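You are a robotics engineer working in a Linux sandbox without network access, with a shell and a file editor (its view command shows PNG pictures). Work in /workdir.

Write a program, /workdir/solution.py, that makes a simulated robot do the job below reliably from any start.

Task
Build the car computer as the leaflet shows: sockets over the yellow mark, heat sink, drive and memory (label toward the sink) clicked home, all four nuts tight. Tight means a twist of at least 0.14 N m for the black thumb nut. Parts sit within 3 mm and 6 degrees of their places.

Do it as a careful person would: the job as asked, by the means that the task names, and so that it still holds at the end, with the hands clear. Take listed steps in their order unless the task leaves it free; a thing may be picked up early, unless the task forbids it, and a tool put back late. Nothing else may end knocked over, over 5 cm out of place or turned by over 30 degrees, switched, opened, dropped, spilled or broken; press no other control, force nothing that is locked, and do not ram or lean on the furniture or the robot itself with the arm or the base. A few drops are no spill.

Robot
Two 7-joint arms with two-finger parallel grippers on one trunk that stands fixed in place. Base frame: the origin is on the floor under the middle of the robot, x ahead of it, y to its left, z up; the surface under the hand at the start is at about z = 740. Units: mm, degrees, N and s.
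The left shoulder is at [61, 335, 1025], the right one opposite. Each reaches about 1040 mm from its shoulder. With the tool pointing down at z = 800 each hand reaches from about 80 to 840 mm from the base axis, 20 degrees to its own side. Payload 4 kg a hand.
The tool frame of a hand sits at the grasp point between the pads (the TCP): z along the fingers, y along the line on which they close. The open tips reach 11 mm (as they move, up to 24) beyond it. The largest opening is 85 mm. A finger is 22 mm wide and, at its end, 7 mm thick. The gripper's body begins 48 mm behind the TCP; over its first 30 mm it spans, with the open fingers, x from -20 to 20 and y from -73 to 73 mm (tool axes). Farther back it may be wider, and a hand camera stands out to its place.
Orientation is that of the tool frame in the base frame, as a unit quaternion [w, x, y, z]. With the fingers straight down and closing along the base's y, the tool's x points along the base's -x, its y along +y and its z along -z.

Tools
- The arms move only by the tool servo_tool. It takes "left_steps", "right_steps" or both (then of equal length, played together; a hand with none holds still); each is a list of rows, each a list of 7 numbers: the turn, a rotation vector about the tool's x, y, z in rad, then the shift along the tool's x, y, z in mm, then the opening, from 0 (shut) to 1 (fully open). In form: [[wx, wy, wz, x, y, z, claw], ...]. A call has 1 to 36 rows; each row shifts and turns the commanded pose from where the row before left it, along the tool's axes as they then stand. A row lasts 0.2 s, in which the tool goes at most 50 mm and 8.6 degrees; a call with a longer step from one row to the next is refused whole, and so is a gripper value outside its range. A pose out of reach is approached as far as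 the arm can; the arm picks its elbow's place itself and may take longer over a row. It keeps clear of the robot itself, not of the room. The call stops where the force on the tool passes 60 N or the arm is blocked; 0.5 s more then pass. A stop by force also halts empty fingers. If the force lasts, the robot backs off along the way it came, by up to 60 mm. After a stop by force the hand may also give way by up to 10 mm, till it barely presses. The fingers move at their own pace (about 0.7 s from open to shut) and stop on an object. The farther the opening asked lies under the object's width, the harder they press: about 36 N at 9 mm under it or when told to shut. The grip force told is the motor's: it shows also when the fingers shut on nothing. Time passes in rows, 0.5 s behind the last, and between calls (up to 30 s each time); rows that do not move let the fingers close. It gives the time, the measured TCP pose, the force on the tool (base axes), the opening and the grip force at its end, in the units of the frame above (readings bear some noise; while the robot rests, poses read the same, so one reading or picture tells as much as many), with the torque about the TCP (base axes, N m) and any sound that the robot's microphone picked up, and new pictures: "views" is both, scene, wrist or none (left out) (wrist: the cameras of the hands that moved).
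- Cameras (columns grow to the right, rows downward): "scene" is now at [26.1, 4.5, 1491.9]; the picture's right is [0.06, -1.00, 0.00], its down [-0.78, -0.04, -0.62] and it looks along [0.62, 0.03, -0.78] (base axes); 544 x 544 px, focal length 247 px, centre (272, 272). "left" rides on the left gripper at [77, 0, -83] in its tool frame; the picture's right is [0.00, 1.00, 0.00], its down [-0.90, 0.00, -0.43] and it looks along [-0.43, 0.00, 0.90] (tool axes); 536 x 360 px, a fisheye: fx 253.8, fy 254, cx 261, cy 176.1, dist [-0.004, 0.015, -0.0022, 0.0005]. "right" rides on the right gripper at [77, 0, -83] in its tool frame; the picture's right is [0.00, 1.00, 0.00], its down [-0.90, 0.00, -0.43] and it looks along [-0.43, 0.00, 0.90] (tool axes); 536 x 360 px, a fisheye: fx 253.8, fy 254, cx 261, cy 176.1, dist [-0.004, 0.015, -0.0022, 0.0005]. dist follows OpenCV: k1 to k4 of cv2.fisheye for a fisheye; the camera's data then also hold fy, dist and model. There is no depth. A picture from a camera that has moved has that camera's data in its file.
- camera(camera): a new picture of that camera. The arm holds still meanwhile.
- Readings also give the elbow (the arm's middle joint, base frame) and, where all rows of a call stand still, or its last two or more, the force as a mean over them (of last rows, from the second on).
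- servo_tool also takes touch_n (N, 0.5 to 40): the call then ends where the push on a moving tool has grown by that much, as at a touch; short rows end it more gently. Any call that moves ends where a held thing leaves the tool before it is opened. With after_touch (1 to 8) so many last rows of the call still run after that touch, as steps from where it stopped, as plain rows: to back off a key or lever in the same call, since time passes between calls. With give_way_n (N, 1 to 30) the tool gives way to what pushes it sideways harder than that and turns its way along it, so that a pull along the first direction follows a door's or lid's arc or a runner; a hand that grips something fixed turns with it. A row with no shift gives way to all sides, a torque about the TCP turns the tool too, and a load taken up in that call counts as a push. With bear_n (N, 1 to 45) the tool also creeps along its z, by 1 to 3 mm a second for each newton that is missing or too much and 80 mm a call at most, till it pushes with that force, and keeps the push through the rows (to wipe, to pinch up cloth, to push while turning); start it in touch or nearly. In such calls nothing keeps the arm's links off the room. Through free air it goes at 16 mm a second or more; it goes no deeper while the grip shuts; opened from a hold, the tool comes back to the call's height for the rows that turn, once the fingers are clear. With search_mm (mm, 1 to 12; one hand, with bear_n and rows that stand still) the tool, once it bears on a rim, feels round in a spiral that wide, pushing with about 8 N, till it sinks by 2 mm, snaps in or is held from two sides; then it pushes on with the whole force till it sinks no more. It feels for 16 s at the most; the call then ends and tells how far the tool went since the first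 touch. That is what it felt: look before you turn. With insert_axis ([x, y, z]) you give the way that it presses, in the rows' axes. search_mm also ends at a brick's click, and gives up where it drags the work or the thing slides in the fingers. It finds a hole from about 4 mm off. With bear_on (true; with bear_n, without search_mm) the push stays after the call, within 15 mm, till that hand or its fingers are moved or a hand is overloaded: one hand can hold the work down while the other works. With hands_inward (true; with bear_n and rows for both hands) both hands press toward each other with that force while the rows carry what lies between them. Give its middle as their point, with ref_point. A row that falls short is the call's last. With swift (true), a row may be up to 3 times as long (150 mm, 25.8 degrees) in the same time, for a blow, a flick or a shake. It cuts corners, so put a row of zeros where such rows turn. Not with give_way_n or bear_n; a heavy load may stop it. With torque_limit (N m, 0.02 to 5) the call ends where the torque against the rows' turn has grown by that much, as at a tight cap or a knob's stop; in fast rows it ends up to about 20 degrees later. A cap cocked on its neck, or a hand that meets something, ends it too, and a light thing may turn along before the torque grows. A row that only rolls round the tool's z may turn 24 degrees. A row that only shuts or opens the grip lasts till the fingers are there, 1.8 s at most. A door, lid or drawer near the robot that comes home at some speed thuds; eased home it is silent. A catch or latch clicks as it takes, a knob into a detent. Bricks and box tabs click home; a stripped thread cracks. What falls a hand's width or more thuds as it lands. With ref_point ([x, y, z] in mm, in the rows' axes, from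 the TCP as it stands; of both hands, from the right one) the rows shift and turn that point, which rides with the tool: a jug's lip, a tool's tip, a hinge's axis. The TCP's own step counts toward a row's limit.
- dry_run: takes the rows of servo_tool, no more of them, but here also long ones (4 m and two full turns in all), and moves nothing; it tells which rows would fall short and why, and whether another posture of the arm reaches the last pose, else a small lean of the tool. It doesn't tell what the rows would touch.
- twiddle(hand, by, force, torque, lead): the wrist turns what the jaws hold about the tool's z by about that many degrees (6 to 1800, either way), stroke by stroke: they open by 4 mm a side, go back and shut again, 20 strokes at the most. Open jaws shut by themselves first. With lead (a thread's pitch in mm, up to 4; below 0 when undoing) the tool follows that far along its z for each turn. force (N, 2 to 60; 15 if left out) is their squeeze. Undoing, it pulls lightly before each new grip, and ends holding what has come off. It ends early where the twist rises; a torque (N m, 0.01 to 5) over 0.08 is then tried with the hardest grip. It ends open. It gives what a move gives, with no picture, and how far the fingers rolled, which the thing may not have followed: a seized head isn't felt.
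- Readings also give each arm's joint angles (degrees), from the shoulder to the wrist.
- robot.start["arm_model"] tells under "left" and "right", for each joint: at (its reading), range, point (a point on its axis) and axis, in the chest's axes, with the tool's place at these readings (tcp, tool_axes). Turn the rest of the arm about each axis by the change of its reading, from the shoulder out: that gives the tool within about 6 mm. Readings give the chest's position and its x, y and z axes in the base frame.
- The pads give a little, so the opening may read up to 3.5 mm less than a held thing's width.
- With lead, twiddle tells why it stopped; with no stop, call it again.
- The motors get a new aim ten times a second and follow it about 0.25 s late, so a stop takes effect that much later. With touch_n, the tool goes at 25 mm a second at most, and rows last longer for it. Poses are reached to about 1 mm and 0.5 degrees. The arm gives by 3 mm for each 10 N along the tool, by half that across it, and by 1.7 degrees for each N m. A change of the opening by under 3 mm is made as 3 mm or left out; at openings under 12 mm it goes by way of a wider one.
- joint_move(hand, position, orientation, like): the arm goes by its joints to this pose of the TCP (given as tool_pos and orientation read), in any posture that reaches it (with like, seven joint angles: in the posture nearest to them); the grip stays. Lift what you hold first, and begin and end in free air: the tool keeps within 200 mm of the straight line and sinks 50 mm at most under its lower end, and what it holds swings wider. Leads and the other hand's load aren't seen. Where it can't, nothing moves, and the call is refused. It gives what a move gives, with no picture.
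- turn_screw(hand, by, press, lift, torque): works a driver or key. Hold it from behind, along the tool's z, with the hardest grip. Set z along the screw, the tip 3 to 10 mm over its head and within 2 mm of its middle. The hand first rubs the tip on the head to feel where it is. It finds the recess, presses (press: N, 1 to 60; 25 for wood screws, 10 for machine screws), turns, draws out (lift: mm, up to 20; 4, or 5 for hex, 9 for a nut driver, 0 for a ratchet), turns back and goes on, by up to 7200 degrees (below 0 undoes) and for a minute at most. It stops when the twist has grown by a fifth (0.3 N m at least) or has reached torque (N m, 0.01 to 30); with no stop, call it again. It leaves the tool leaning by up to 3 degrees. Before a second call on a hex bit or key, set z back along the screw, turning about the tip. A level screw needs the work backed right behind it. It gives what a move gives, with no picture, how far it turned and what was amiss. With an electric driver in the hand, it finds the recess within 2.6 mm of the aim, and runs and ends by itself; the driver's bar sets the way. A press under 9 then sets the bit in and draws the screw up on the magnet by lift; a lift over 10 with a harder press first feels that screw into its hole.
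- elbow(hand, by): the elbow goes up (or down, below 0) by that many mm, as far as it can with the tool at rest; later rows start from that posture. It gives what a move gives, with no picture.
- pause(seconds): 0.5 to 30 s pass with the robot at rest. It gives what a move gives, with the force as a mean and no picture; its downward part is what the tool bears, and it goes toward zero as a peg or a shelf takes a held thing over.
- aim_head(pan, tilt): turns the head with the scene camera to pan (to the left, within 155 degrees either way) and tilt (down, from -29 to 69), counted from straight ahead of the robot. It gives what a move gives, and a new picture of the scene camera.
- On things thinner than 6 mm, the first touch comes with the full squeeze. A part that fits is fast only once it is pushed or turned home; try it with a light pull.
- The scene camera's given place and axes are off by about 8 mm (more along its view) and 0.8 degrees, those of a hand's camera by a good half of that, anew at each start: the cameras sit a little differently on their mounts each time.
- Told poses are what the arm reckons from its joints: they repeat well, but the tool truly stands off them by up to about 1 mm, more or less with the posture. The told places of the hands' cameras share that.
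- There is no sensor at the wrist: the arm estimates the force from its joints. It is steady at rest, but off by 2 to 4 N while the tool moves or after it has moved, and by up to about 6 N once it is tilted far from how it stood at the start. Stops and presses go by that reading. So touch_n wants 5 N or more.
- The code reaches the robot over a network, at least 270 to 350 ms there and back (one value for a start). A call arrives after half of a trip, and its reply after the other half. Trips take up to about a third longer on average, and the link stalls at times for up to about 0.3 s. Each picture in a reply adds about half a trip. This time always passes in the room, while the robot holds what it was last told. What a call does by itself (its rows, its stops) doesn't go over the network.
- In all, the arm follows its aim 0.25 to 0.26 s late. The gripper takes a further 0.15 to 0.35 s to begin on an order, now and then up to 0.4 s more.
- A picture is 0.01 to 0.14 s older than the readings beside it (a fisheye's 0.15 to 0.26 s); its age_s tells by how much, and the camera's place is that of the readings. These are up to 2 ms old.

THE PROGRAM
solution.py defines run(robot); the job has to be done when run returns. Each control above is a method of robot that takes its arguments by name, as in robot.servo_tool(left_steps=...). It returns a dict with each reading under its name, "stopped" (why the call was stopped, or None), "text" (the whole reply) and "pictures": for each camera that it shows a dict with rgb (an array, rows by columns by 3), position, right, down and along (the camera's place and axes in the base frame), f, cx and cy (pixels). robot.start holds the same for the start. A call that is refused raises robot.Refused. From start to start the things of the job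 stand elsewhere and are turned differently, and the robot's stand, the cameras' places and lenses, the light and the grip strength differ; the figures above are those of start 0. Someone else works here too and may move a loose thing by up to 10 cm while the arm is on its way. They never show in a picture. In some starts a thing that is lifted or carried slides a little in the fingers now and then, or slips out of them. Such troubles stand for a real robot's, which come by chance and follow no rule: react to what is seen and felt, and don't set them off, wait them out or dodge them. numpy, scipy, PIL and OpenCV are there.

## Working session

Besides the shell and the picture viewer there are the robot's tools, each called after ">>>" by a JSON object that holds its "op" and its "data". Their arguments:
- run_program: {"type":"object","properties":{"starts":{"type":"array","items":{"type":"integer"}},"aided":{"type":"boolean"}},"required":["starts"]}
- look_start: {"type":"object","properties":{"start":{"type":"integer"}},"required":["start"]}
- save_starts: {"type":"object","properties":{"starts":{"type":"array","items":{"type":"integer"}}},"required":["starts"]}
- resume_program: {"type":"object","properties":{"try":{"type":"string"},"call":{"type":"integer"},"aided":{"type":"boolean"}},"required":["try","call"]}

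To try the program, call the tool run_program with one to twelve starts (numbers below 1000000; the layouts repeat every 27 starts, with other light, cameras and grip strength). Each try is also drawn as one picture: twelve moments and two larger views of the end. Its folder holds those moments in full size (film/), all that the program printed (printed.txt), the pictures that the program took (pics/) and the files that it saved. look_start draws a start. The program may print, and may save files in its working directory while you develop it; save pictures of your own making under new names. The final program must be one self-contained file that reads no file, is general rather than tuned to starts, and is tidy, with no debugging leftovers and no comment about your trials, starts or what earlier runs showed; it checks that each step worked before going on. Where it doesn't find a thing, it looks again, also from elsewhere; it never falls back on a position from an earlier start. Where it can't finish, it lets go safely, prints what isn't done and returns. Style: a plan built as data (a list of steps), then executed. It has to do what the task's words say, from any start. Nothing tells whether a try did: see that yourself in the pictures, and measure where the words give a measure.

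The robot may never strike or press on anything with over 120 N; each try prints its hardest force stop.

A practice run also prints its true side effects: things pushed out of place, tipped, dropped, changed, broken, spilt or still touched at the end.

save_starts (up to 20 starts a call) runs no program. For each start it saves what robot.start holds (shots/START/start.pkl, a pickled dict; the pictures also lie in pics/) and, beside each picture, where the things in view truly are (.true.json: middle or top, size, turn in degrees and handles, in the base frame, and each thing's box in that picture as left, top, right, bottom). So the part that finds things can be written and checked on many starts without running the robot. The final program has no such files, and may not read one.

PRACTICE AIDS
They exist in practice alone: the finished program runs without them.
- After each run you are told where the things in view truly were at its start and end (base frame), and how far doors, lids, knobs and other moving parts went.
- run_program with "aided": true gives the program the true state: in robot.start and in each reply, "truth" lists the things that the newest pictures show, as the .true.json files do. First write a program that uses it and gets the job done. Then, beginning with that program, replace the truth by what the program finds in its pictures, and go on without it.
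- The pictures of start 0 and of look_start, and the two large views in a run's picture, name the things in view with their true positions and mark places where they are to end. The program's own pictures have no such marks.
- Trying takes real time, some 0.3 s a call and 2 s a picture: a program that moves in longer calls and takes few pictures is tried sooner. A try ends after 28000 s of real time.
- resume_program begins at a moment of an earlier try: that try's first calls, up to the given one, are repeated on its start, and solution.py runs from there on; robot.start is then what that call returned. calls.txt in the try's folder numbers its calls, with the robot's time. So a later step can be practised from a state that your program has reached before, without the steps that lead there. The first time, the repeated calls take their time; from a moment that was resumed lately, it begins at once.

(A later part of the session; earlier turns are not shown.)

```bash
cd /workdir; cat src/06_arm.py src/08_planner.py
```

```text
# ---------------------------------------------------------------- arms

ROOF = TABLE + 108  # a hand or load above this height clears all that is on the bench
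STIFFNESS = 1.5  # N/mm
ELBOW_RADIUS = 78
HAND_BALLS = np.array([(0, 0, -309, 68), (70, 0, -94, 72), (0, 0, -45, 85)])  # round wrist, camera and fingers


def tool_pose(at, yaw, lean=(0, 0, 0)):
    """Fingers down, turned by yaw (0: camera toward the robot), then leant by a rotation vector."""
    return frame(at, rotation(lean) @ spin(UP, yaw) @ FINGERS_DOWN)


def backed(tool, distance):
    return shifted(tool, -distance * tool[:3, 2])


def view_pose(target, distance, yaw, pitch, roll):
    """A tool pose from which the camera sees the target just above the fingers."""
    tool = tool_pose((0, 0, 0), yaw) @ frame(turn=spin((1, 0, 0), roll) @ spin((0, 1, 0), pitch))
    return shifted(tool, target - apply(tool @ CAMERA_IN_TOOL, distance * unit((0, -0.14, 1))))


class Walls:
    """Planes that the arms keep off, each given by a point and the direction away from it."""

    def __init__(self, points, normals):
        self.normals = unit(normals)
        self.offsets = (self.normals * points).sum(1)

    def clearance(self, points):
        return (points @ self.normals.T - self.offsets).min(-1)


class Linkage:
    """An arm's joints. The robot turns them as little as it can, so its postures can be foreseen."""

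    def __init__(self, model, chest):
        self.points, self.axes = np.add(model["point"], chest), np.array(model["axis"])
        self.at, self.limits = np.array(model["at"]), np.array(model["range"])[:, 1]
        self.tool = frame(np.add(model["tcp"], chest), np.transpose(model["tool_axes"]))

    def chain(self, angles):
        """The joints' places, the tool's pose and how each joint moves it (in radians and 300 mm)."""
        moved, points, axes = np.eye(4), [], []
        for point, axis, change in zip(self.points, self.axes, angles - self.at):
            points.append(apply(moved, point))
            axes.append(moved[:3, :3] @ axis)
            turn = spin(axis, change)
            moved = moved @ frame(point - turn @ point, turn)
        tool = moved @ self.tool
        return np.array(points), tool, np.c_[np.cross(axes, tool[:3, 3] - points) / 300, axes].T

    def toward(self, angles, goal):
        for share in (0.5, 1, 1):
            _, tool, slopes = self.chain(angles)
            miss = np.r_[np.degrees(goal[:3, 3] - tool[:3, 3]) / 300, rotation_vector(goal[:3, :3] @ tool[:3, :3].T)]
            angles = angles + share * slopes.T @ np.linalg.solve(slopes @ slopes.T + 1e-4 * np.eye(6), miss)
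        return angles

    def swings(self, angles):
        """Runs of postures, each a small step from the last, that swing the elbow while the tool stays put."""
        _, tool, slopes = self.chain(angles)
        free, runs = np.linalg.svd(slopes)[2][-1], [[]]
        for way in (free, -free):
            run, posture = [], angles
            for _ in range(9):
                posture = self.toward(posture + 28 * way, tool)
                if (np.abs(posture) > self.limits - 2)[::2].any() or (np.abs(posture) > self.limits).any():
                    break
                run = [*run, posture]
                runs.append(run)
                onward = np.linalg.svd(self.chain(posture)[2])[2][-1]
                way = onward * np.sign(onward @ way)
        return runs


class Arm:
    def __init__(self, robot, name, readings):
        self.robot, self.name, self.readings = robot, name, readings
        self.linkage = Linkage(robot.start["arm_model"][name], robot.start["chest position"])
        joints = self.linkage.points
        self.shoulder, self.hand = joints[1], math.dist(self.linkage.tool[:3, 3], joints[5])
        self.upper, self.fore = math.dist(joints[1], joints[3]), math.dist(joints[3], joints[5])
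        self.side = 1 if name == "left" else -1
        outward = np.array([[0, self.side, 0]])
        self.walls = Walls(self.shoulder + 180 * outward, -outward)  # assumed until the bench has been seen
        self.shunned = []  # tool poses that have led to trouble
        self.camera, self.bias = Camera(), np.zeros(3)
        self.claw, self.clicked = 85.0, False
        self.load, self.width = None, 0.0
        self.held = self.gripped = np.eye(4)  # the load's pose in the tool's frame: as last seen, and as taken
        self.aim = self.pose  # the pose last commanded, from which the next rows count

    def read(self, key):
        return np.array(self.readings[f"{self.name}_{key}"], float)

    @property
    def opening(self):
        return float(self.read("grip_width"))

    @property
    def pose(self):
        w, x, y, z = self.read("orientation")
        return frame(self.read("tool_pos") + self.bias, Rotation.from_quat([x, y, z, w]).as_matrix())

    def call(self, control, **arguments):
        try:
            reply = getattr(self.robot, control)(**arguments)
        except self.robot.Refused as refusal:
            raise Blocked(f"the robot refused a move: {refusal}") from None
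        self.readings.update(reply)
        stopped = reply.get("stopped") or ""
        if control != "camera" and ("now the measured one" in stopped or control != "servo_tool"):
            self.aim = self.pose
        self.clicked |= any(line.startswith("heard") and ("snap" in line or "click" in line)
                            for line in reply["text"].splitlines())
        if self.load:
            self.load.pose = self.pose @ self.held
            if self.opening < 0.6 * self.width or "left the tool" in stopped:
                thing, self.load = self.load, None
                thing.lose()
                raise Trouble(f"the {thing.kind.name} slipped out of the fingers")
        return reply

    # ---- what is within reach

    def wrist(self, tools):
        """Where the wrist is, seen from the shoulder, for one tool pose or an array of them."""
        return tools[..., :3, 3] - self.hand * tools[..., :3, 2] - self.shoulder

    def spare(self, tools):
        return self.upper + self.fore - np.linalg.norm(self.wrist(tools), axis=-1)

    def bearing(self, tools):
        wrist = self.wrist(tools)
        return np.degrees(np.arctan2(wrist[..., 1], wrist[..., 0]))

    def wrist_angles(self, tools):
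        """With the elbow up: how far the forearm is turned, the wrist bent and the hand rolled."""
        wrist, bearing = self.wrist(tools), np.radians(self.bearing(tools))
        span = np.linalg.norm(wrist, axis=-1)
        dip = np.arccos(wrist[..., 2] / span) + np.arccos(
            np.clip((span ** 2 + self.fore ** 2 - self.upper ** 2) / (2 * span * self.fore), -1, 1))
        along, under = (np.einsum("i...,...ij->j...", [np.sin(a) * np.cos(bearing), np.sin(a) * np.sin(bearing),
                                                       np.cos(a)], tools[..., :3, :3]) for a in (dip, dip + np.pi / 2))
        off = np.hypot(*along[:2]) + 1e-9
        return np.degrees([np.arccos(np.clip(under[2] / off, -1, 1)), np.arctan2(off, along[2]),
                           np.arctan2(along[1], along[0])])

    def yaw(self, tool, roll=None):
        """The tool's yaw, counted on past a full turn so that it goes with the hand's roll."""
        near = self.bearing(tool) + 180 + (self.wrist_angles(tool)[2] if roll is None else roll)
        return near + wrap(heading((tool[1, 1] - tool[0, 0], -tool[1, 0] - tool[0, 1])) - near)

    def off_walls(self, tools):
        return np.all([self.walls.clearance(tools[..., :3, :] @ (*ball[:3], 1)) > ball[3] for ball in HAND_BALLS], 0)

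    def strain(self, tools):
        """How awkward each tool pose is with the elbow up; infinite where it is out of reach."""
        wrist, spare = self.wrist(tools), np.minimum(self.spare(tools), self.spare(tools + frame(40 * UP) - np.eye(4)))
        span, (turn, bend, roll) = np.linalg.norm(wrist, axis=-1), np.abs(self.wrist_angles(tools))
        lean = np.degrees(np.arccos(np.clip(-tools[..., 2, 2], -1, 1)))
        cost = 0.03 * roll + 0.3 * lean + 0.4 * sum(np.maximum(0, excess) for excess in (
            45 - spare, roll - 110, bend - 95, 35 - bend, turn - 90, 380 - span))
        for pose in self.shunned:
            cost = cost + 25 * (np.abs(tools - pose)[..., :3, :] < (0.35, 0.35, 0.35, 45)).all((-1, -2))
        on_side = self.side * (self.shoulder + wrist)[..., 1] > -170
        possible = np.all([spare > 6, span > 300, turn < 130, bend < 110, roll < 155, lean < 66, on_side], 0)
        return np.where(possible & self.off_walls(tools) & self.off_walls(tools @ frame(-50 * UP)), cost, np.inf)

    def within_reach(self, tool, spare=5):
        """The pose, drawn toward the shoulder as far as it has to be."""
        for _ in range(150):
            if self.spare(tool) >= spare:
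                return tool
            tool = shifted(tool, -2 * unit(self.wrist(tool) * (1, 1, 0)))
        raise Blocked(f"a place lies far out of the {self.name} arm's reach")

    def lowest(self, tool):
        """The height of the lowest point of the hand and its load."""
        points = hand_body(round(self.claw)).points
        if self.load:
            points = np.r_[points, apply(self.held, self.load.kind.points)]
        return apply(tool, points)[:, 2].min()

    # ---- minding the elbow

    def elbow_room(self, angles):
        return self.walls.clearance(self.linkage.chain(angles)[0][3]) - ELBOW_RADIUS

    def foresee(self, angles, path):
        """Along a path: the room between elbow and walls, and how uneasy the posture is (above 1: too much)."""
        rooms, uneases = [], []
        for pose in path:
            angles = self.linkage.toward(angles, self.within_reach(pose, 12))
            elbow, wrist = self.linkage.chain(angles)[0][[3, 5]] - self.shoulder
            across = unit(np.cross(UP, wrist))
            swivel = math.degrees(math.atan2(abs(elbow @ across), elbow @ np.cross(unit(wrist), across)))
            rooms.append(self.elbow_room(angles))
            uneases.append(max(swivel / 45, 1.5 - rooms[-1] / 40, 1.7 - angles[5] / 25,
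                               1.1 + (abs(angles) - self.linkage.limits).max() / 40))
        return np.array(rooms), np.array(uneases)

    def swing_elbow(self, path):
        """Takes up, with the tool at rest, the posture from which the path is easiest."""
        angles = self.read("joint angles")

        def cost(run):
            excess = np.maximum(self.foresee([angles, *run][-1], path)[1] - 0.7, 0)
            return np.average(excess ** 2, weights=0.9 ** np.arange(len(path))) + 0.002 * len(run)

        place = {"position": self.read("tool_pos").tolist(), "orientation": self.read("orientation").tolist()}
        least = min(self.elbow_room(angles), 25)
        runs = [run for run in self.linkage.swings(angles) if all(self.elbow_room(step) >= least for step in run)]
        for posture in min(runs, key=cost):
            self.call("joint_move", hand=self.name, like=posture.tolist(), **place)

    def fly(self, *goals, speed):
        """Moves by way of high goals, halting up there to swing the elbow aside where that is needed."""
        path, done = [self.aim, *self.path(goals, speed, 8)], 0
        high = [k for k, pose in enumerate(path) if self.lowest(pose) > ROOF - 5]
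        for halt in [*high[:-1:5], *high[-1:], len(path) - 1]:
            rooms, uneases = self.foresee(self.read("joint angles"), path[done:])
            if uneases.max() <= 1:
                halt = len(path) - 1
            if rooms[:halt + 1 - done].min() < min(rooms[0], 5):
                raise Blocked(f"the {self.name} elbow would meet a wall")
            if halt > done:
                self.glide(path[done + 1:halt + 1])
            done = halt
            if done == len(path) - 1:
                return
            self.swing_elbow(path[done:])

    # ---- moving

    def path(self, goals, speed, turn):
        """Poses along straight runs through the goals, turning the way round which keeps off the wrist's stop."""
        path, last, yaw0 = [], self.aim, self.yaw(self.aim, -self.side * self.read("joint angles")[6])
        for goal in goals:
            yaw1 = yaw0 + wrap(self.yaw(goal) - yaw0) if gap(last, goal)[1] < 10 else self.yaw(goal)
            lean0, lean1 = (rotation_vector(swing(-UP, pose[:3, 2])) for pose in (last, goal))
            leans = [lean0, lean1]
            if min(np.linalg.norm([lean0, lean1, lean1 - lean0], axis=1)) > 25:  # else the wrist might flip over
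                leans.insert(1, np.zeros(3))
            start, way = last[:3, 3], goal[:3, 3] - last[:3, 3]
            angle = abs(yaw1 - yaw0) + (len(leans) - 1) * np.linalg.norm(np.diff(leans, axis=0), axis=1).max()
            count = max(1, math.ceil(max(np.linalg.norm(way) / speed, angle / turn)))
            for share in np.arange(1, count + 1) / count:
                lean = [np.interp(share, np.linspace(0, 1, len(leans)), part) for part in np.transpose(leans)]
                path.append(tool_pose(start + share * way, yaw0 + share * (yaw1 - yaw0), lean))
            last, yaw0 = path[-1], yaw1
            if np.linalg.norm(way) > 20:
                path.append(last)
        return path

    def play(self, path, **options):
        """Sends the tool through the poses, one to a row, and tells why it was stopped, if it was."""
        for first in range(0, len(path), 36):
            rows = []
            for pose in path[first:first + 36]:
                step, self.aim = inverse(self.aim) @ pose, pose
                rows.append(np.r_[np.radians(rotation_vector(step[:3, :3])), step[:3, 3], self.claw / 85].tolist())
            stopped = self.call("servo_tool", **{f"{self.name}_steps": rows}, views="none", **options)["stopped"]
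            if stopped:
                return stopped
        return None

    def glide(self, path):
        """Follows a path through free air; where the tool ends up corrects what is known of its aim."""
        stopped = self.play(path)
        distance, angle = gap(self.aim, self.pose)
        offset = inverse(self.aim) @ self.pose
        share = 1.0 if stopped or distance > 1.8 or angle > 1.2 else 0.3
        self.aim = nudged(self.aim, share * np.r_[offset[:3, 3], rotation_vector(offset[:3, :3])])
        if stopped:
            raise Blocked(f"the {self.name} arm was {stopped}")

    def move(self, *goals, speed, turn=8.0):
        self.glide(self.path(goals, speed, turn))

    def settle(self, goal):
        """Moves to a nearby pose, and again if it is missed."""
        for _ in range(3):
            self.move(goal, speed=15)
            if gap(goal, self.pose)[0] < 0.9:
                return
        if gap(goal, self.pose)[0] > 3:
            raise Blocked(f"the {self.name} arm fell short")

    def feel(self, goal, speed, force=9):
        """Goes toward the goal till it is there or something holds it up; tells how far it is left short."""
        way = unit(goal[:3, 3] - self.aim[:3, 3])
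        left = np.inf
        for _ in range(6):
            stopped = self.play(self.path([goal], speed, 3), touch_n=force)
            left, before = (goal[:3, 3] - self.pose[:3, 3]) @ way, left
            if stopped:
                self.aim = shifted(goal, -left * way)
            if not stopped or before - left < 1 or left < 1:
                break
        return left

    def press(self, force, **options):
        """Bears straight down with this force, which leaves the aim below the tool by what the arm gives."""
        self.play([self.aim] * 5, bear_n=force, insert_axis=(-self.pose[2, :3]).tolist(), **options)
        over = self.pose if options else self.aim
        self.aim = raised(over, self.pose[2, 3] - over[2, 3] - max(self.read("ft_force")[2], 0) / STIFFNESS)

    def grip(self, opening):
        self.claw = float(min(opening, 85))
        self.play([self.aim])
        return self.opening

    def look(self):
        shot = Shot(self.call("camera", camera=self.name)["pictures"][self.name], self.camera, self.opening)
        drift = shot.tool[:3, 3] - self.pose[:3, 3]
        self.bias, self.aim = self.bias + drift, shifted(self.aim, drift)
        if self.load:
            self.load.pose = shot.tool @ self.held
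        return shot


# ---------------------------------------------------------------- planning grasps

# Taking `thing`, whose pose or one of its twins is `start`, with a grasp and setting it down at `goal`.
Way = namedtuple("Way", "cost arm thing grasp start goal")
SLACK_OPEN, SLACK_RELEASE = 12, 9


class Planner:
    def __init__(self, bench, arms):
        self.bench, self.arms = bench, arms

    def strains(self, arm, kind, grasps, poses):
        """For each grasp and pose of a part: the tool's pose and its strain, infinite where it meets the ground."""
        tools = poses[None] @ np.array([grasp.pose for grasp in grasps])[:, None]
        strain = arm.strain(tools)
        ground = np.minimum((poses[:, 2, :3] @ kind.points.T).min(1) + poses[:, 2, 3], TABLE + 12)
        for grasp, row, tool in zip(grasps, strain, tools):
            p = np.flatnonzero(np.isfinite(row))
            lowest = (tool[p, 2, :3] @ hand_body(grasp.width).corners.T).min(1) + tool[p, 2, 3]
            row[p[lowest < ground[p] - 0.1]] = np.inf
        return tools, strain

    def crowding(self, tool, opening, thing):
        """What the nearness of other things to the hand costs; it is lifted by what heights may be off."""
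        room = self.bench.room(hand_body(opening), raised(tool, 1.5), self.bench.others(thing), 6)
        return 4 * (6 - room) if room > 0.2 else np.inf

    def best_way(self, thing, source, grasps, goals, onward=0.0):
        """The cheapest way to take the thing from source to one of the goals, each with its onward cost; or None."""
        starts, goals = source @ thing.kind.twins, np.array(goals)

        def cheapest(tools, strains, opening, limit):
            best = limit, None
            for k in np.argsort(strains):
                if strains[k] >= best[0]:
                    break
                cost = strains[k] + self.crowding(tools[k], opening, thing)
                best = (cost, k) if cost < best[0] else best
            return best

        options, best = [], Way(np.inf, *[None] * 5)
        for arm in self.arms:
            (picks, taking), (places, setting) = (self.strains(arm, thing.kind, grasps, poses)
                                                  for poses in (starts, goals))
            setting += onward
            options += [(grasp.cost + taking[g].min() + setting[g].min(), arm, grasp,
                         (picks[g], taking[g]), (places[g], setting[g])) for g, grasp in enumerate(grasps)]
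        for least, arm, grasp, pick, place in sorted(options, key=lambda option: option[0]):
            if least >= best.cost - 1:
                break
            limit = best.cost - grasp.cost
            taking, s = cheapest(*pick, grasp.width + SLACK_OPEN, limit - place[1].min())
            if s is not None:
                setting, g = cheapest(*place, grasp.width + SLACK_RELEASE, limit - taking)
                if g is not None:
                    best = Way(grasp.cost + taking + setting, arm, thing, grasp, starts[s], goals[g])
        return best if best.arm else None

    def outlook(self, kind, grasps, starts, twins, goals, onward=0.0):
        """For each start, what it would cost to take a part from there to one of the goals, given room."""
        starts, costs = (starts[:, None] @ twins).reshape(-1, 4, 4), np.array([[grasp.cost] for grasp in grasps])
        totals = [costs + self.strains(arm, kind, grasps, starts)[1]
                  + (self.strains(arm, kind, grasps, goals)[1] + onward).min(1, keepdims=True) for arm in self.arms]
        return np.min(totals, axis=(0, 1)).reshape(-1, len(twins)).min(1)

    def direct(self, thing, source, seat):
        return self.best_way(thing, source, thing.kind.grasps, self.bench.place(seat) @ thing.kind.twins)

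    def detour(self, thing, source, grasps, goals, onward, carry_on):
        """The cheapest way to a goal from which carry_on finds a further way; or None."""
        for _ in range(16):
            way = self.best_way(thing, source, grasps, goals, onward)
            if not way or carry_on(way.goal):
                return way
            onward = np.where(np.abs(goals - way.goal).max((1, 2)) < 0.6, np.inf, onward)
        return None

    def stopover(self, thing, seat, spots):
        """A way to set the thing upright, or else on its side, from where it can be taken on; or None."""
        kind = thing.kind
        upright, lying = (np.array([kind.resting(turn, spot) for spot in spots for turn in spun(rotations, 30)])
                          for rotations in (UPRIGHT, kind.sides))
        if kind.holder:
            upright = self.bench.place(kind.holder) @ spins(180)
        last = self.outlook(kind, kind.grasps, upright, kind.twins, self.bench.place(seat) @ kind.twins) / 2

        def set_upright(source):
            return self.detour(thing, source, [*kind.grasps, *kind.tipping], upright, last,
                               lambda goal: self.direct(thing, goal, seat))

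        way = set_upright(thing.pose)
        if way or not len(lying):
            return way
        onward = self.outlook(kind, kind.tipping, lying, kind.twins[abs(kind.twins[:, 0, 0]) > 0.999], upright, last)
        return self.detour(thing, thing.pose, kind.tipping, lying, onward, set_upright)

    def route(self, thing, seat):
        """The thing's next move, if there is one, and whether it ends at the seat."""
        way = self.direct(thing, thing.pose, seat)
        if way:
            return way, True
        spots = self.bench.free_spots(thing, 20, 70, 15)
        ways = (self.stopover(thing, seat, spots[k:k + 5]) for k in range(0, len(spots), 5))
        return next(filter(None, ways), None), False

    def way_out(self, thing):
        """An arm, and its first and last pose, for dragging the thing by its top straight to a free spot."""
        top, others = np.r_[thing.middle[:2], thing.points[:, 2].max() + tip_reach(0)], self.bench.others(thing)
        for spot in self.bench.free_spots(thing, 200, 15, -8):
            shifts = np.linspace(0, (spot - top) * (1, 1, 0), 3 + int(math.dist(spot, top) / 10))
            if math.dist(spot[:2], top[:2]) < 30 or any(
                    self.bench.room(thing.kind, shifted(thing.pose, shift + 3 * UP), others, 1) < 0
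                    for shift in shifts[1:]):
                continue
            for arm, yaw in itertools.product(self.arms, range(0, 360, 30)):
                tools = np.array([tool_pose(top + shift, yaw) for shift in shifts])
                if arm.strain(tools).max() < 15 and all(self.crowding(tool, 0, thing) < np.inf for tool in tools):
                    return arm, tools[0], tools[-1]
        raise Trouble(f"the fingers cannot get at the {thing.kind.name}")

    def shortfall(self, bases):
        """For each pose of the base plate, how much reach is lacking for the work on it."""
        lack = np.zeros(len(bases))
        for step in PLAN:
            if step.kind in (DRIVE, CARD, SPACER):
                above = bases[:, :3, :] @ (*step.seat.pose[:2, 3], step.seat.entry + 70, 1)
                tools = np.array([tool_pose(at, 0) for at in above])
                arms = [arm for arm in self.arms if step.kind is SPACER
                        or any(arm.spare(tool_pose(part.middle, 0)) > 0 for part in self.bench.loose(step.kind))]
                lack = np.maximum(lack, np.min([25 - arm.spare(tools) for arm in arms or self.arms], axis=0))
        return lack

    def sites(self):
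        """The poses that suit the base plate better than its own, best first."""
        base, work = self.bench.the(BASE), self.bench.the(WORK)
        poses = np.array([base.pose, *(BASE.resting(work.pose[:3, :3], spot)
                                       for spot in self.bench.level_spots(np.array([68, 80])))])
        costs = self.shortfall(poses) ** 2 / 4 + 0.25 * np.linalg.norm(poses[:, :3, 3] - base.pose[:3, 3], axis=1)
        costs[1:] += 25 + 20 * (poses[1:, 2, 3] < TABLE + 12)
        for thing in self.bench.others(base):
            points = thing.points[::2] if thing is not work else thing.points[work.kind.points[:, 2] > 1][::3]
            local = (points[:, :2] - poses[:, None, :2, 3]) @ poses[:, :2, :2]
            room = np.linalg.norm(np.maximum(np.abs(local) - (68, 80), 0), axis=2).min(1)
            costs[1:] += np.where(room[1:] > 6, np.maximum(20 - room[1:], 0), np.inf)
        if tilt_of(base.pose) > 1.5 or abs(heading(base.pose[:3, 0])) > 45:
            costs[0] = np.inf
        return [poses[k] for k in np.argsort(costs) if costs[k] < costs[0]]

    def low_path(self, way):
        """Tool poses that carry the base plate, level and just above all in its way, to over its goal."""
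        arm, start = way.arm, way.thing.pose
        yaws = [arm.yaw(pose @ way.grasp.pose) for pose in (start, way.goal)]
        turn = yaws[1] - yaws[0] + wrap(heading(way.goal[:3, 0]) - heading(start[:3, 0]) - yaws[1] + yaws[0])
        shares = np.linspace(0, 1, 3 + int(abs(turn) / 8 + gap(start, way.goal)[0] / 15))
        for height in range(20, 110, 10):
            poses = [flat(*(start + share * (way.goal - start))[:2, 3], way.goal[2, 3] + height,
                          heading(start[:3, 0]) + share * turn) for share in shares]
            if all(self.bench.room(BASE, raised(pose, -12), self.bench.others(way.thing), 6) > 5 for pose in poses):
                break
        return [arm.within_reach(pose @ inverse(arm.held))
                for pose in (raised(start, poses[0][2, 3] - start[2, 3]), *poses)]
```

```bash
cd /workdir; cat src/09_job.py
```

```text
# ---------------------------------------------------------------- doing the work

NUT_TORQUE, THREAD_PITCH = 0.25, 0.7

# Views as (yaw from the wrist's middle, pitch, roll).
CLOSE_VIEWS = ((-40, -4, 0), (40, -4, 0))
FURTHER_VIEWS = ((-105, -15, 0), (0, 12, 0), (105, -15, 0))
CALIBRATION_VIEWS = ((130, -15, 0), (70, -10, 0), (30, 0, 20), (0, 0, 0), (-30, 0, -20), (-70, -10, 0), (-130, -15, 0))


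class Job:
    def __init__(self, robot):
        readings = dict(robot.start)
        self.arms = [Arm(robot, name, readings) for name in ("left", "right")]
        self.bench = Bench()
        self.planner = Planner(self.bench, self.arms)
        self.attempt = 0  # how often the present step has been tried before
        self.origin = None  # where the thing last taken lay
        self.rolled = 0.0  # how far the present nut has been turned

    # ---- getting about and looking

    def travel(self, arm, goal):
        """Goes up, over and down to the goal, with the other arm out of the way."""
        for other in self.arms:
            if other is not arm:
                self.park(other)
        try:
            self.hop(arm, goal)
        except Blocked:
            arm.shunned.append(goal)
            raise

    def hop(self, arm, goal):
        ends = (arm.pose, goal)
        height = max(pose[2, 3] + ROOF - arm.lowest(pose) for pose in ends)
        vias = [arm.within_reach(raised(pose, height - pose[2, 3])) for pose in ends if pose[2, 3] < height - 4]
        arm.fly(*vias, goal, speed=30 if arm.load else 45)

    def park(self, arm):
        place = (430, 360 * arm.side, 1000)
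        if math.dist(arm.pose[:3, 3], place) > 20:
            self.hop(arm, tool_pose(place, 180))

    def nearest_arm(self, point):
        return min(self.arms, key=lambda arm: math.dist(arm.shoulder, point))

    def view(self, arm, target, angles, distance):
        """A picture of the target from as near as is safe, leaning as the reach and the walls ask."""
        bearing = heading(target - arm.shoulder)
        yaw = bearing + 180 + angles[0] + 12 * (0, 1, -1)[self.attempt % 3]
        if not arm.load:
            arm.claw = 85.0
        for aside, lean in itertools.product((0, 12, 24, 36), range(0, 41, 8)):
            over = frame(target, spin((1, 0, 0), -aside) @ spin(spin(UP, bearing)[:, 1], -lean)) @ frame(-target)
            for far in range(distance, 400, 5):
                tool = over @ view_pose(target, far, yaw, *angles[1:])
                if arm.spare(tool) > 20 and arm.off_walls(tool) and arm.lowest(tool) > ROOF:
                    self.travel(arm, tool)
                    arm.play([arm.aim])
                    return arm.look()
        raise Blocked(f"the {arm.name} camera cannot get a view")

    def views(self, arm, targets, angles, distance=185):
        """Pictures of each target from each angle, leaving out those that the arm cannot get to."""
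        shots = []
        for target, angle in itertools.product(targets, angles):
            with contextlib.suppress(Blocked):
                shots.append(self.view(arm, np.array(target, float), angle, distance))
        return shots

    def survey(self):
        shots, places = [], ((420, 300), (570, 300), (720, 300), (720, 80), (570, 80), (420, 80))
        for arm in self.arms:
            own = self.views(arm, [(x, arm.side * y, TABLE) for x, y in places], [(0, 8, 0)], 280)
            if own:
                arm.camera.balance(own)
            shots += own
        return shots

    def locate(self, arm, thing):
        """Looks closely where a loose thing was; gives it as it lies now, or None."""
        centre, shots = thing.middle, []
        for angles, radius in ((CLOSE_VIEWS, 60), (FURTHER_VIEWS, 130)):
            shots += self.views(arm, [centre], angles)
            if angles is CLOSE_VIEWS and (thing.kind in self.bench.upset or not thing.match):
                continue
            seen = self.bench.refresh(shots, centre, radius, thing.kind)
            near = min(seen, key=lambda new: math.dist(new.middle, centre), default=None)
            if near and math.dist(near.middle, centre) < 40 and (lies_flat(near.pose) or angles is FURTHER_VIEWS):
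                return near
        return None

    def measure(self, thing, shots, slack, reaches=(6, 4, 2.5, 1.5, 1.5), least=0.4):
        """Fits a known thing anew to the pictures; tells whether it matched."""
        covers = covers_of(other for other in self.bench.others(thing) if other.kind is not WORK
                           and math.dist(other.middle, thing.middle) < 130)
        pose, share = fit(thing.kind.solids, thing.pose, shots, slack, reaches, covers)
        if share > least:
            self.bench.update(thing, pose)
        return share > least

    def find_assembly(self, arm, seat):
        """Measures the thing that has this seat; looks round for it if it has gone."""
        thing, shots = self.bench.the(seat.on), []
        for angles in (CLOSE_VIEWS, FURTHER_VIEWS):
            shots += self.views(arm, [thing.middle], angles, 200)
            if shots and self.measure(thing, shots, (4, 4, 0.5, 0.3, 0.3, 4), (9, 6, 4, 2.5, 1.5, 1.5)):
                return shots
        if not shots or not self.bench.find_again(shots):
            raise Trouble("the assembly is not to be seen")
        return shots

    def sits(self, arm, step, proud):
        """Whether new pictures show a part in the step's seat, at most this far above it."""
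        shots = self.find_assembly(arm, step.seat)
        for angles in ((), FURTHER_VIEWS):
            shots += self.views(arm, [apply(self.bench.place(step.seat), step.kind.middle)], angles)
            height = self.bench.height_in(step.kind, step.seat, shots)
            if height is not None and -3.5 < height < proud:
                return True
        return False

    # ---- taking and letting go

    def pick(self, way):
        arm, thing, grasp = way.arm, way.thing, way.grasp
        thing.pose, held = way.start, inverse(grasp.pose)
        depth = tip_reach(grasp.width) - apply(held, thing.kind.points)[:, 2].min()
        arm.claw = float(grasp.width + SLACK_OPEN)
        self.travel(arm, arm.within_reach(backed(thing.pose @ grasp.pose, depth + 12)))
        edge_on = thing.kind is CARD and tilt_of(thing.pose) < 10
        slack, least = ((0.3, 0.1, 0.1, 0.1, 0.1, 0.3), 0.1) if edge_on else ((2, 2, 0.3, 0.3, 0.3, 2), 0.3)
        arm.shunned.append(thing.pose @ grasp.pose)  # unless it goes well
        if not self.measure(thing, [arm.look()], slack, (6, 4, 2.5, 1.5), least):
            raise Trouble(f"the {thing.kind.name} is no longer where it was seen")
        goal = thing.pose @ grasp.pose
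        arm.settle(backed(goal, depth + 3))
        if arm.feel(raised(goal, -grasp.dip), 4, 11) > 2.5 + grasp.dip:
            raise Trouble(f"the fingers were held up on the way down to the {thing.kind.name}")
        arm.width = arm.grip(0)
        if not -min(4, grasp.width / 2) < arm.width - grasp.width < 3:
            raise Trouble(f"the fingers did not close on the {thing.kind.name} as they should")
        arm.held = arm.gripped = frame(-(inverse(goal) @ arm.pose)[:3, 3] * (1, 0, 1)) @ held
        arm.load, self.origin = thing, thing.pose
        arm.shunned.pop()
        arm.move(raised(arm.aim, 14), speed=4)

    def check_hold(self, way, shot):
        """Measures how the part sits in the fingers, unless they hide most of it."""
        arm, kind = way.arm, way.thing.kind
        if way.grasp.width < 10:
            return
        pivot = shot.tool @ inverse(way.grasp.pose) @ way.grasp.pinch
        seen = [fit(kind.solids, raised(shot.tool @ arm.gripped, -slid), [shot], (0.4, 0.2, 2, 0.3, 0.6, 0.4),
                    (5, 3, 1.5, 1.5), pivot=pivot) for slid in (0, 5, 10, 15)]
        pose, share = max(seen, key=lambda trial: trial[1] + 0.25 * (trial is seen[0]))
        if share > 0.3:
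            arm.held = inverse(shot.tool) @ pose
            if abs(arm.held[2, 3] - arm.gripped[2, 3]) < 2:  # so little is more likely the picture's error
                arm.held[2, 3] = arm.gripped[2, 3]

    def release(self, arm):
        """Opens the fingers a little and draws them clear."""
        thing, arm.load = arm.load, None
        depth = tip_reach(arm.opening) - apply(arm.held, thing.kind.points)[:, 2].min()
        arm.grip(arm.opening + SLACK_RELEASE)
        arm.move(arm.within_reach(backed(arm.pose, depth + 8)), speed=10)

    def set_down(self, arm, pose):
        """Lowers the load from just above this pose till it stands, and lets go."""
        goal = pose @ inverse(arm.held)
        arm.settle(raised(goal, 9))
        arm.feel(raised(goal, -1), 2)
        self.release(arm)

    def put_down(self, way):
        arm, holder = way.arm, way.thing.kind.holder
        if holder and tilt_of(way.goal) < 5:
            return self.slide_on(way, holder)
        self.travel(arm, raised(way.goal @ inverse(arm.held), 20))
        self.check_hold(way, arm.look())
        self.set_down(arm, way.goal)

    def drag(self, thing):
        """Draws a thing that no grasp can get at into the open, with the shut fingers pressed on top of it."""
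        arm, first, last = self.planner.way_out(thing)
        arm.claw, shift = 0.0, last[:3, 3] - first[:3, 3]
        self.travel(arm, raised(first, 12))
        arm.feel(raised(first, -np.ptp(thing.points[:, 2])), 2, 7)
        arm.play(arm.path([shifted(arm.aim, shift)], 6, 8), bear_n=7)
        arm.aim, thing.pose, thing.match = arm.pose, shifted(thing.pose, shift), 0.0
        arm.move(raised(arm.pose, 30), speed=10)

    def recover(self):
        """Leaves both hands empty and clear of the work: what is held goes back where it was taken."""
        for arm in self.arms:
            if arm.load:
                with contextlib.suppress(Trouble):
                    self.hop(arm, raised(self.origin @ inverse(arm.held), 20))
                    self.set_down(arm, self.origin)
            if arm.load:
                arm.feel(raised(arm.aim, TABLE - arm.lowest(arm.aim)), 4)
                self.release(arm)
            if arm.lowest(arm.pose) < ROOF - 5:
                arm.grip(max(arm.claw, arm.opening + SLACK_RELEASE * (arm.claw < 1)))
                arm.move(arm.within_reach(backed(arm.pose, 40)), speed=10)

    def choose(self, step):
        """The loose part to take next, and the arm for it: first one that fell or is in the way, else the easiest."""
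        if not self.bench.loose(step.kind):
            self.bench.take_stock(self.survey())
        things, base = self.bench.loose(step.kind), self.bench.the(BASE)
        if not things:
            raise Trouble(f"no loose {step.kind.name} is to be seen")
        things = [thing for thing in things if not thing.match or base.covers(thing.middle)] or things
        ways = [self.planner.direct(thing, thing.pose, step.seat) for thing in things if thing.match]
        if any(ways):
            way = min(filter(None, ways), key=lambda way: way.cost - 20 * way.thing.match)
            return way.arm, way.thing
        thing = max(things, key=lambda thing: thing.pose[2, 2] + thing.match)
        return self.nearest_arm(thing.middle), thing

    def fetch(self, step):
        """Takes a part in the grasp that its seat needs, after setting it upright or nearer if need be."""
        for _ in range(8):
            thing = self.locate(*self.choose(step))
            if not thing:
                continue
            way, final = self.planner.route(thing, step.seat)
            if not way:
                self.drag(thing)
                continue
            self.pick(way)
            if final:
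                return way
            self.put_down(way)
        raise Trouble(f"the {step.kind.name} could not be taken")

    # ---- putting a part in

    def bring(self, way, seat):
        """Carries the part to just above its entry; gives the tool's pose for when it is home."""
        arm, on, twin = way.arm, self.bench.the(seat.on), inverse(self.bench.place(seat)) @ way.goal

        def home():
            return self.bench.place(seat) @ twin @ inverse(arm.held)

        for _ in range(3):
            self.travel(arm, arm.within_reach(raised(home(), max(ROOF - arm.lowest(home()), seat.entry + 6))))
            shot = arm.look()
            self.check_hold(way, shot)
            if self.measure(on, [shot], (2, 2, 0.3, 0.15, 0.15, 1.5), least=0.3):
                break
            self.find_assembly(arm, seat)
        else:
            raise Trouble(f"the place for the {way.thing.kind.name} is not to be seen")
        arm.feel(raised(home(), seat.entry + 6), 12)
        shot = arm.look()
        self.check_hold(way, shot)
        self.measure(on, [shot], (0.7, 0.7, 0.2, 0.1, 0.1, 0.5), (3, 2, 1.5), 0.3)
        arm.settle(raised(home(), seat.entry + 3))
        return home()

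    def enter(self, way, seat, depth):
        """Brings the part and lowers it this far into its entry, feeling round for it if need be."""
        arm = way.arm
        for _ in range(2):
            home = self.bring(way, seat)
            arm.clicked = False
            arm.feel(raised(home, max(seat.entry - 7, -2)), 1.5)
            for search in ({}, {"search_mm": 3}):
                if arm.pose[2, 3] - home[2, 3] > seat.entry - depth and not arm.clicked:
                    arm.press(10, **search)
            if arm.pose[2, 3] - home[2, 3] < seat.entry - depth or arm.clicked:
                return home
            way = way._replace(goal=home @ arm.held)
        raise Trouble(f"the {way.thing.kind.name} would not go in")

    def slide_on(self, way, seat):
        """Lowers a part over the studs, or into its holder."""
        arm, home = way.arm, self.enter(way, seat, 3.2)
        arm.feel(raised(arm.aim, home[2, 3] - 0.5 - arm.aim[2, 3]), 4)
        for search in ({}, {"search_mm": 2}):
            if arm.pose[2, 3] - home[2, 3] > 4:
                arm.press(8, **search)
        if arm.pose[2, 3] - home[2, 3] > 4 and way.thing.kind is not SPACER:
            raise Trouble(f"the {way.thing.kind.name} sticks on the studs")
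        self.release(arm)

    def plug_in(self, way, seat):
        """Sets a part in its socket and pushes it, harder each time, till it clicks."""
        arm = way.arm
        self.enter(way, seat, {SINK: -1.5, DRIVE: 3, CARD: 1.5}[way.thing.kind])
        for force in (20, 28, 36, 45):
            if not arm.clicked:
                arm.press(force)
        self.release(arm)

    def set_on(self, way, seat):
        """Sets a nut on the start of its thread."""
        arm, home = way.arm, self.enter(way, seat, 2.4)
        arm.press(5)
        if arm.pose[2, 3] - home[2, 3] < 1.2:
            raise Trouble("the nut went past its stud")
        arm.load, self.rolled = None, 0.0
        arm.grip(arm.opening + SLACK_RELEASE)

    # ---- making it fast

    def inspect(self, arm, step):
        if not self.sits(arm, step, 4):
            raise Trouble(f"the {step.kind.name} does not sit in its place")

    def stand_over(self, arm, point, opening):
        """Brings the fingers, straight down, to just above a point of the assembly."""
        arm.claw = opening
        tool = tool_pose(point, heading(point - arm.shoulder) + 180)
        self.travel(arm, arm.within_reach(raised(tool, 25)))
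        arm.settle(raised(tool, 8))
        return tool

    def push_home(self, arm, step):
        """Presses on top of a part with shut fingers till it clicks, unless it has."""
        if arm.clicked:
            return
        top = apply(self.bench.place(step.seat), (0, 0, step.kind.bounds.high[2] + tip_reach(0)))
        tool = self.stand_over(arm, top + 3 * UP, 0.0)
        arm.feel(raised(tool, -5), 2)
        for force in (25, 35, 45, 45):
            if not arm.clicked:
                arm.press(force)
        arm.move(raised(tool, 15), speed=5)
        if not arm.clicked:
            raise Trouble(f"the {step.kind.name} did not click")

    def tighten(self, arm, step):
        """Turns a nut down till it is tight."""
        home = apply(self.bench.place(step.seat), NUT.grasps[0].pose[:3, 3])
        if math.dist(arm.pose[:3, 3], home) > 12:
            self.stand_over(arm, home + 10 * UP, 22.0 + SLACK_OPEN)
        for _ in range(8):
            height = max(4.2 - THREAD_PITCH * self.rolled / 360, 0)
            arm.settle(frame(home + height * UP, swing(arm.pose[:3, 2], -UP) @ arm.pose[:3, :3]))
            reply = arm.call("twiddle", hand=arm.name, by=900, lead=THREAD_PITCH, torque=NUT_TORQUE)
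            arm.claw = arm.opening
            turned = float(re.search(r"fingers rolled: (-?[\d.]+)", reply["text"]).group(1))
            self.rolled += turned
            if arm.opening < 20:
                raise Trouble("the nut came off its stud")
            if "torque" in (reply["stopped"] or "") and turned < 45:
                break
        else:
            raise Trouble("the nut does not get tight")
        arm.move(raised(arm.pose, 25), speed=10)
        if self.rolled < 1500:
            self.inspect(arm, step)

    # ---- the steps

    def look_round(self, step):
        """Finds the base plate, learns from it how the cameras sit, then finds all the rest."""
        shots = self.survey()
        self.bench.take_stock(shots, [BASE])
        base = self.bench.the(BASE)
        for arm in self.arms:
            arm.walls = self.bench.walls()
        for arm in reversed(self.arms):
            views = self.views(arm, [base.middle], CALIBRATION_VIEWS, 210)
            if len(views) < 4:
                raise Trouble(f"the {arm.name} camera cannot see the base plate from enough sides")
            (base.pose,), share = calibrate([(BASE.solids, base.pose)], views)
            if share < 0.55:
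                arm.camera.remount(np.zeros(6))
                raise Trouble(f"the {arm.name} camera's pictures of the base plate do not agree")
        self.bench.refresh(views, base.middle, 20, BASE)
        self.bench.take_stock(shots, known=self.bench.loose(BASE))

    def lay_base(self, step):
        """Moves the base plate, if need be, to where it lies flat, faces the robot and is within reach."""
        for _ in range(4):
            if not self.bench.loose(BASE):
                self.bench.take_stock(self.survey())
            base = self.bench.the(BASE)
            ways = (self.planner.best_way(base, base.pose, BASE.grasps, [site]) for site in self.planner.sites())
            way = next(filter(None, itertools.islice(ways, 25)), None)
            if way is None:
                break
            try:
                self.pick(way)
                way.arm.move(*self.planner.low_path(way), speed=10, turn=4)
                self.set_down(way.arm, way.goal)
            finally:
                self.recover()
                self.locate(way.arm, base)
        base = self.bench.the(BASE)
        if tilt_of(base.pose) > 2:
            raise Trouble("the base plate does not lie flat")
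        base.pose, base.fitted = BASE.grounded(base.pose), True

    def install(self, step):
        """Puts a part in its seat, unless an earlier attempt has left one there, and makes it fast."""
        arm = self.nearest_arm(self.bench.place(step.seat)[:3, 3])
        if self.attempt:
            self.bench.upset.add(step.kind)
        if self.attempt and self.sits(arm, step, 7):
            arm.clicked = False
        else:
            way = self.fetch(step)
            arm = way.arm
            step.put_in(self, way, step.seat)
        step.make_fast(self, arm, step)
        self.bench.count_in(step.kind, step.seat)


Step = namedtuple("Step", "name action kind seat put_in make_fast", defaults=(None,) * 4)
SLIDING, CLICKING, SCREWING = (Job.slide_on, Job.inspect), (Job.plug_in, Job.push_home), (Job.set_on, Job.tighten)
PLAN = [
    Step("finding the parts", Job.look_round),
    Step("base plate", Job.lay_base),
    Step("main board", Job.install, BOARD, Seat(BASE, frame((0, 0, 11.6)), 58), *SLIDING),
    Step("heat sink", Job.install, SINK, Seat(BOARD, frame((0, 16, 3)), 3), *CLICKING),
    Step("drive", Job.install, DRIVE, Seat(BOARD, frame((0, -33, 2)), 7), *CLICKING),
    Step("memory", Job.install, CARD, Seat(BOARD, frame((40, 0, 1)), 6.5), *CLICKING),
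    *[Step(f"spacer {number}", Job.install, SPACER, Seat(BASE, frame((*stud, 11.6)), 56.4), *SLIDING)
      for number, stud in enumerate(STUDS, 1)],
    Step("top plate", Job.install, PLATE, Seat(BASE, frame((0, 0, 59.6)), 11.4), *SLIDING),
    *[Step(f"nut {number}", Job.install, NUT, Seat(PLATE, frame((*stud, 0)), 8.4), *SCREWING)
      for number, stud in enumerate(STUDS, 1)],
]
ATTEMPTS = 6


def carry_out(job, step):
    """Does one step, trying again after trouble; tells whether it got done."""
    for job.attempt in range(ATTEMPTS):
        try:
            step.action(job, step)
            return True
        except Trouble as trouble:
            print(f"{step.name}: {trouble}")
            with contextlib.suppress(Trouble):
                job.recover()
    return False


def run(robot):
    job = Job(robot)
    undone = list(itertools.dropwhile(lambda step: carry_out(job, step), PLAN))
    for arm in job.arms:
        with contextlib.suppress(Trouble):
            job.park(arm)
    print("Not done: " + ", ".join(step.name for step in undone) if undone else "The computer is built.")
```

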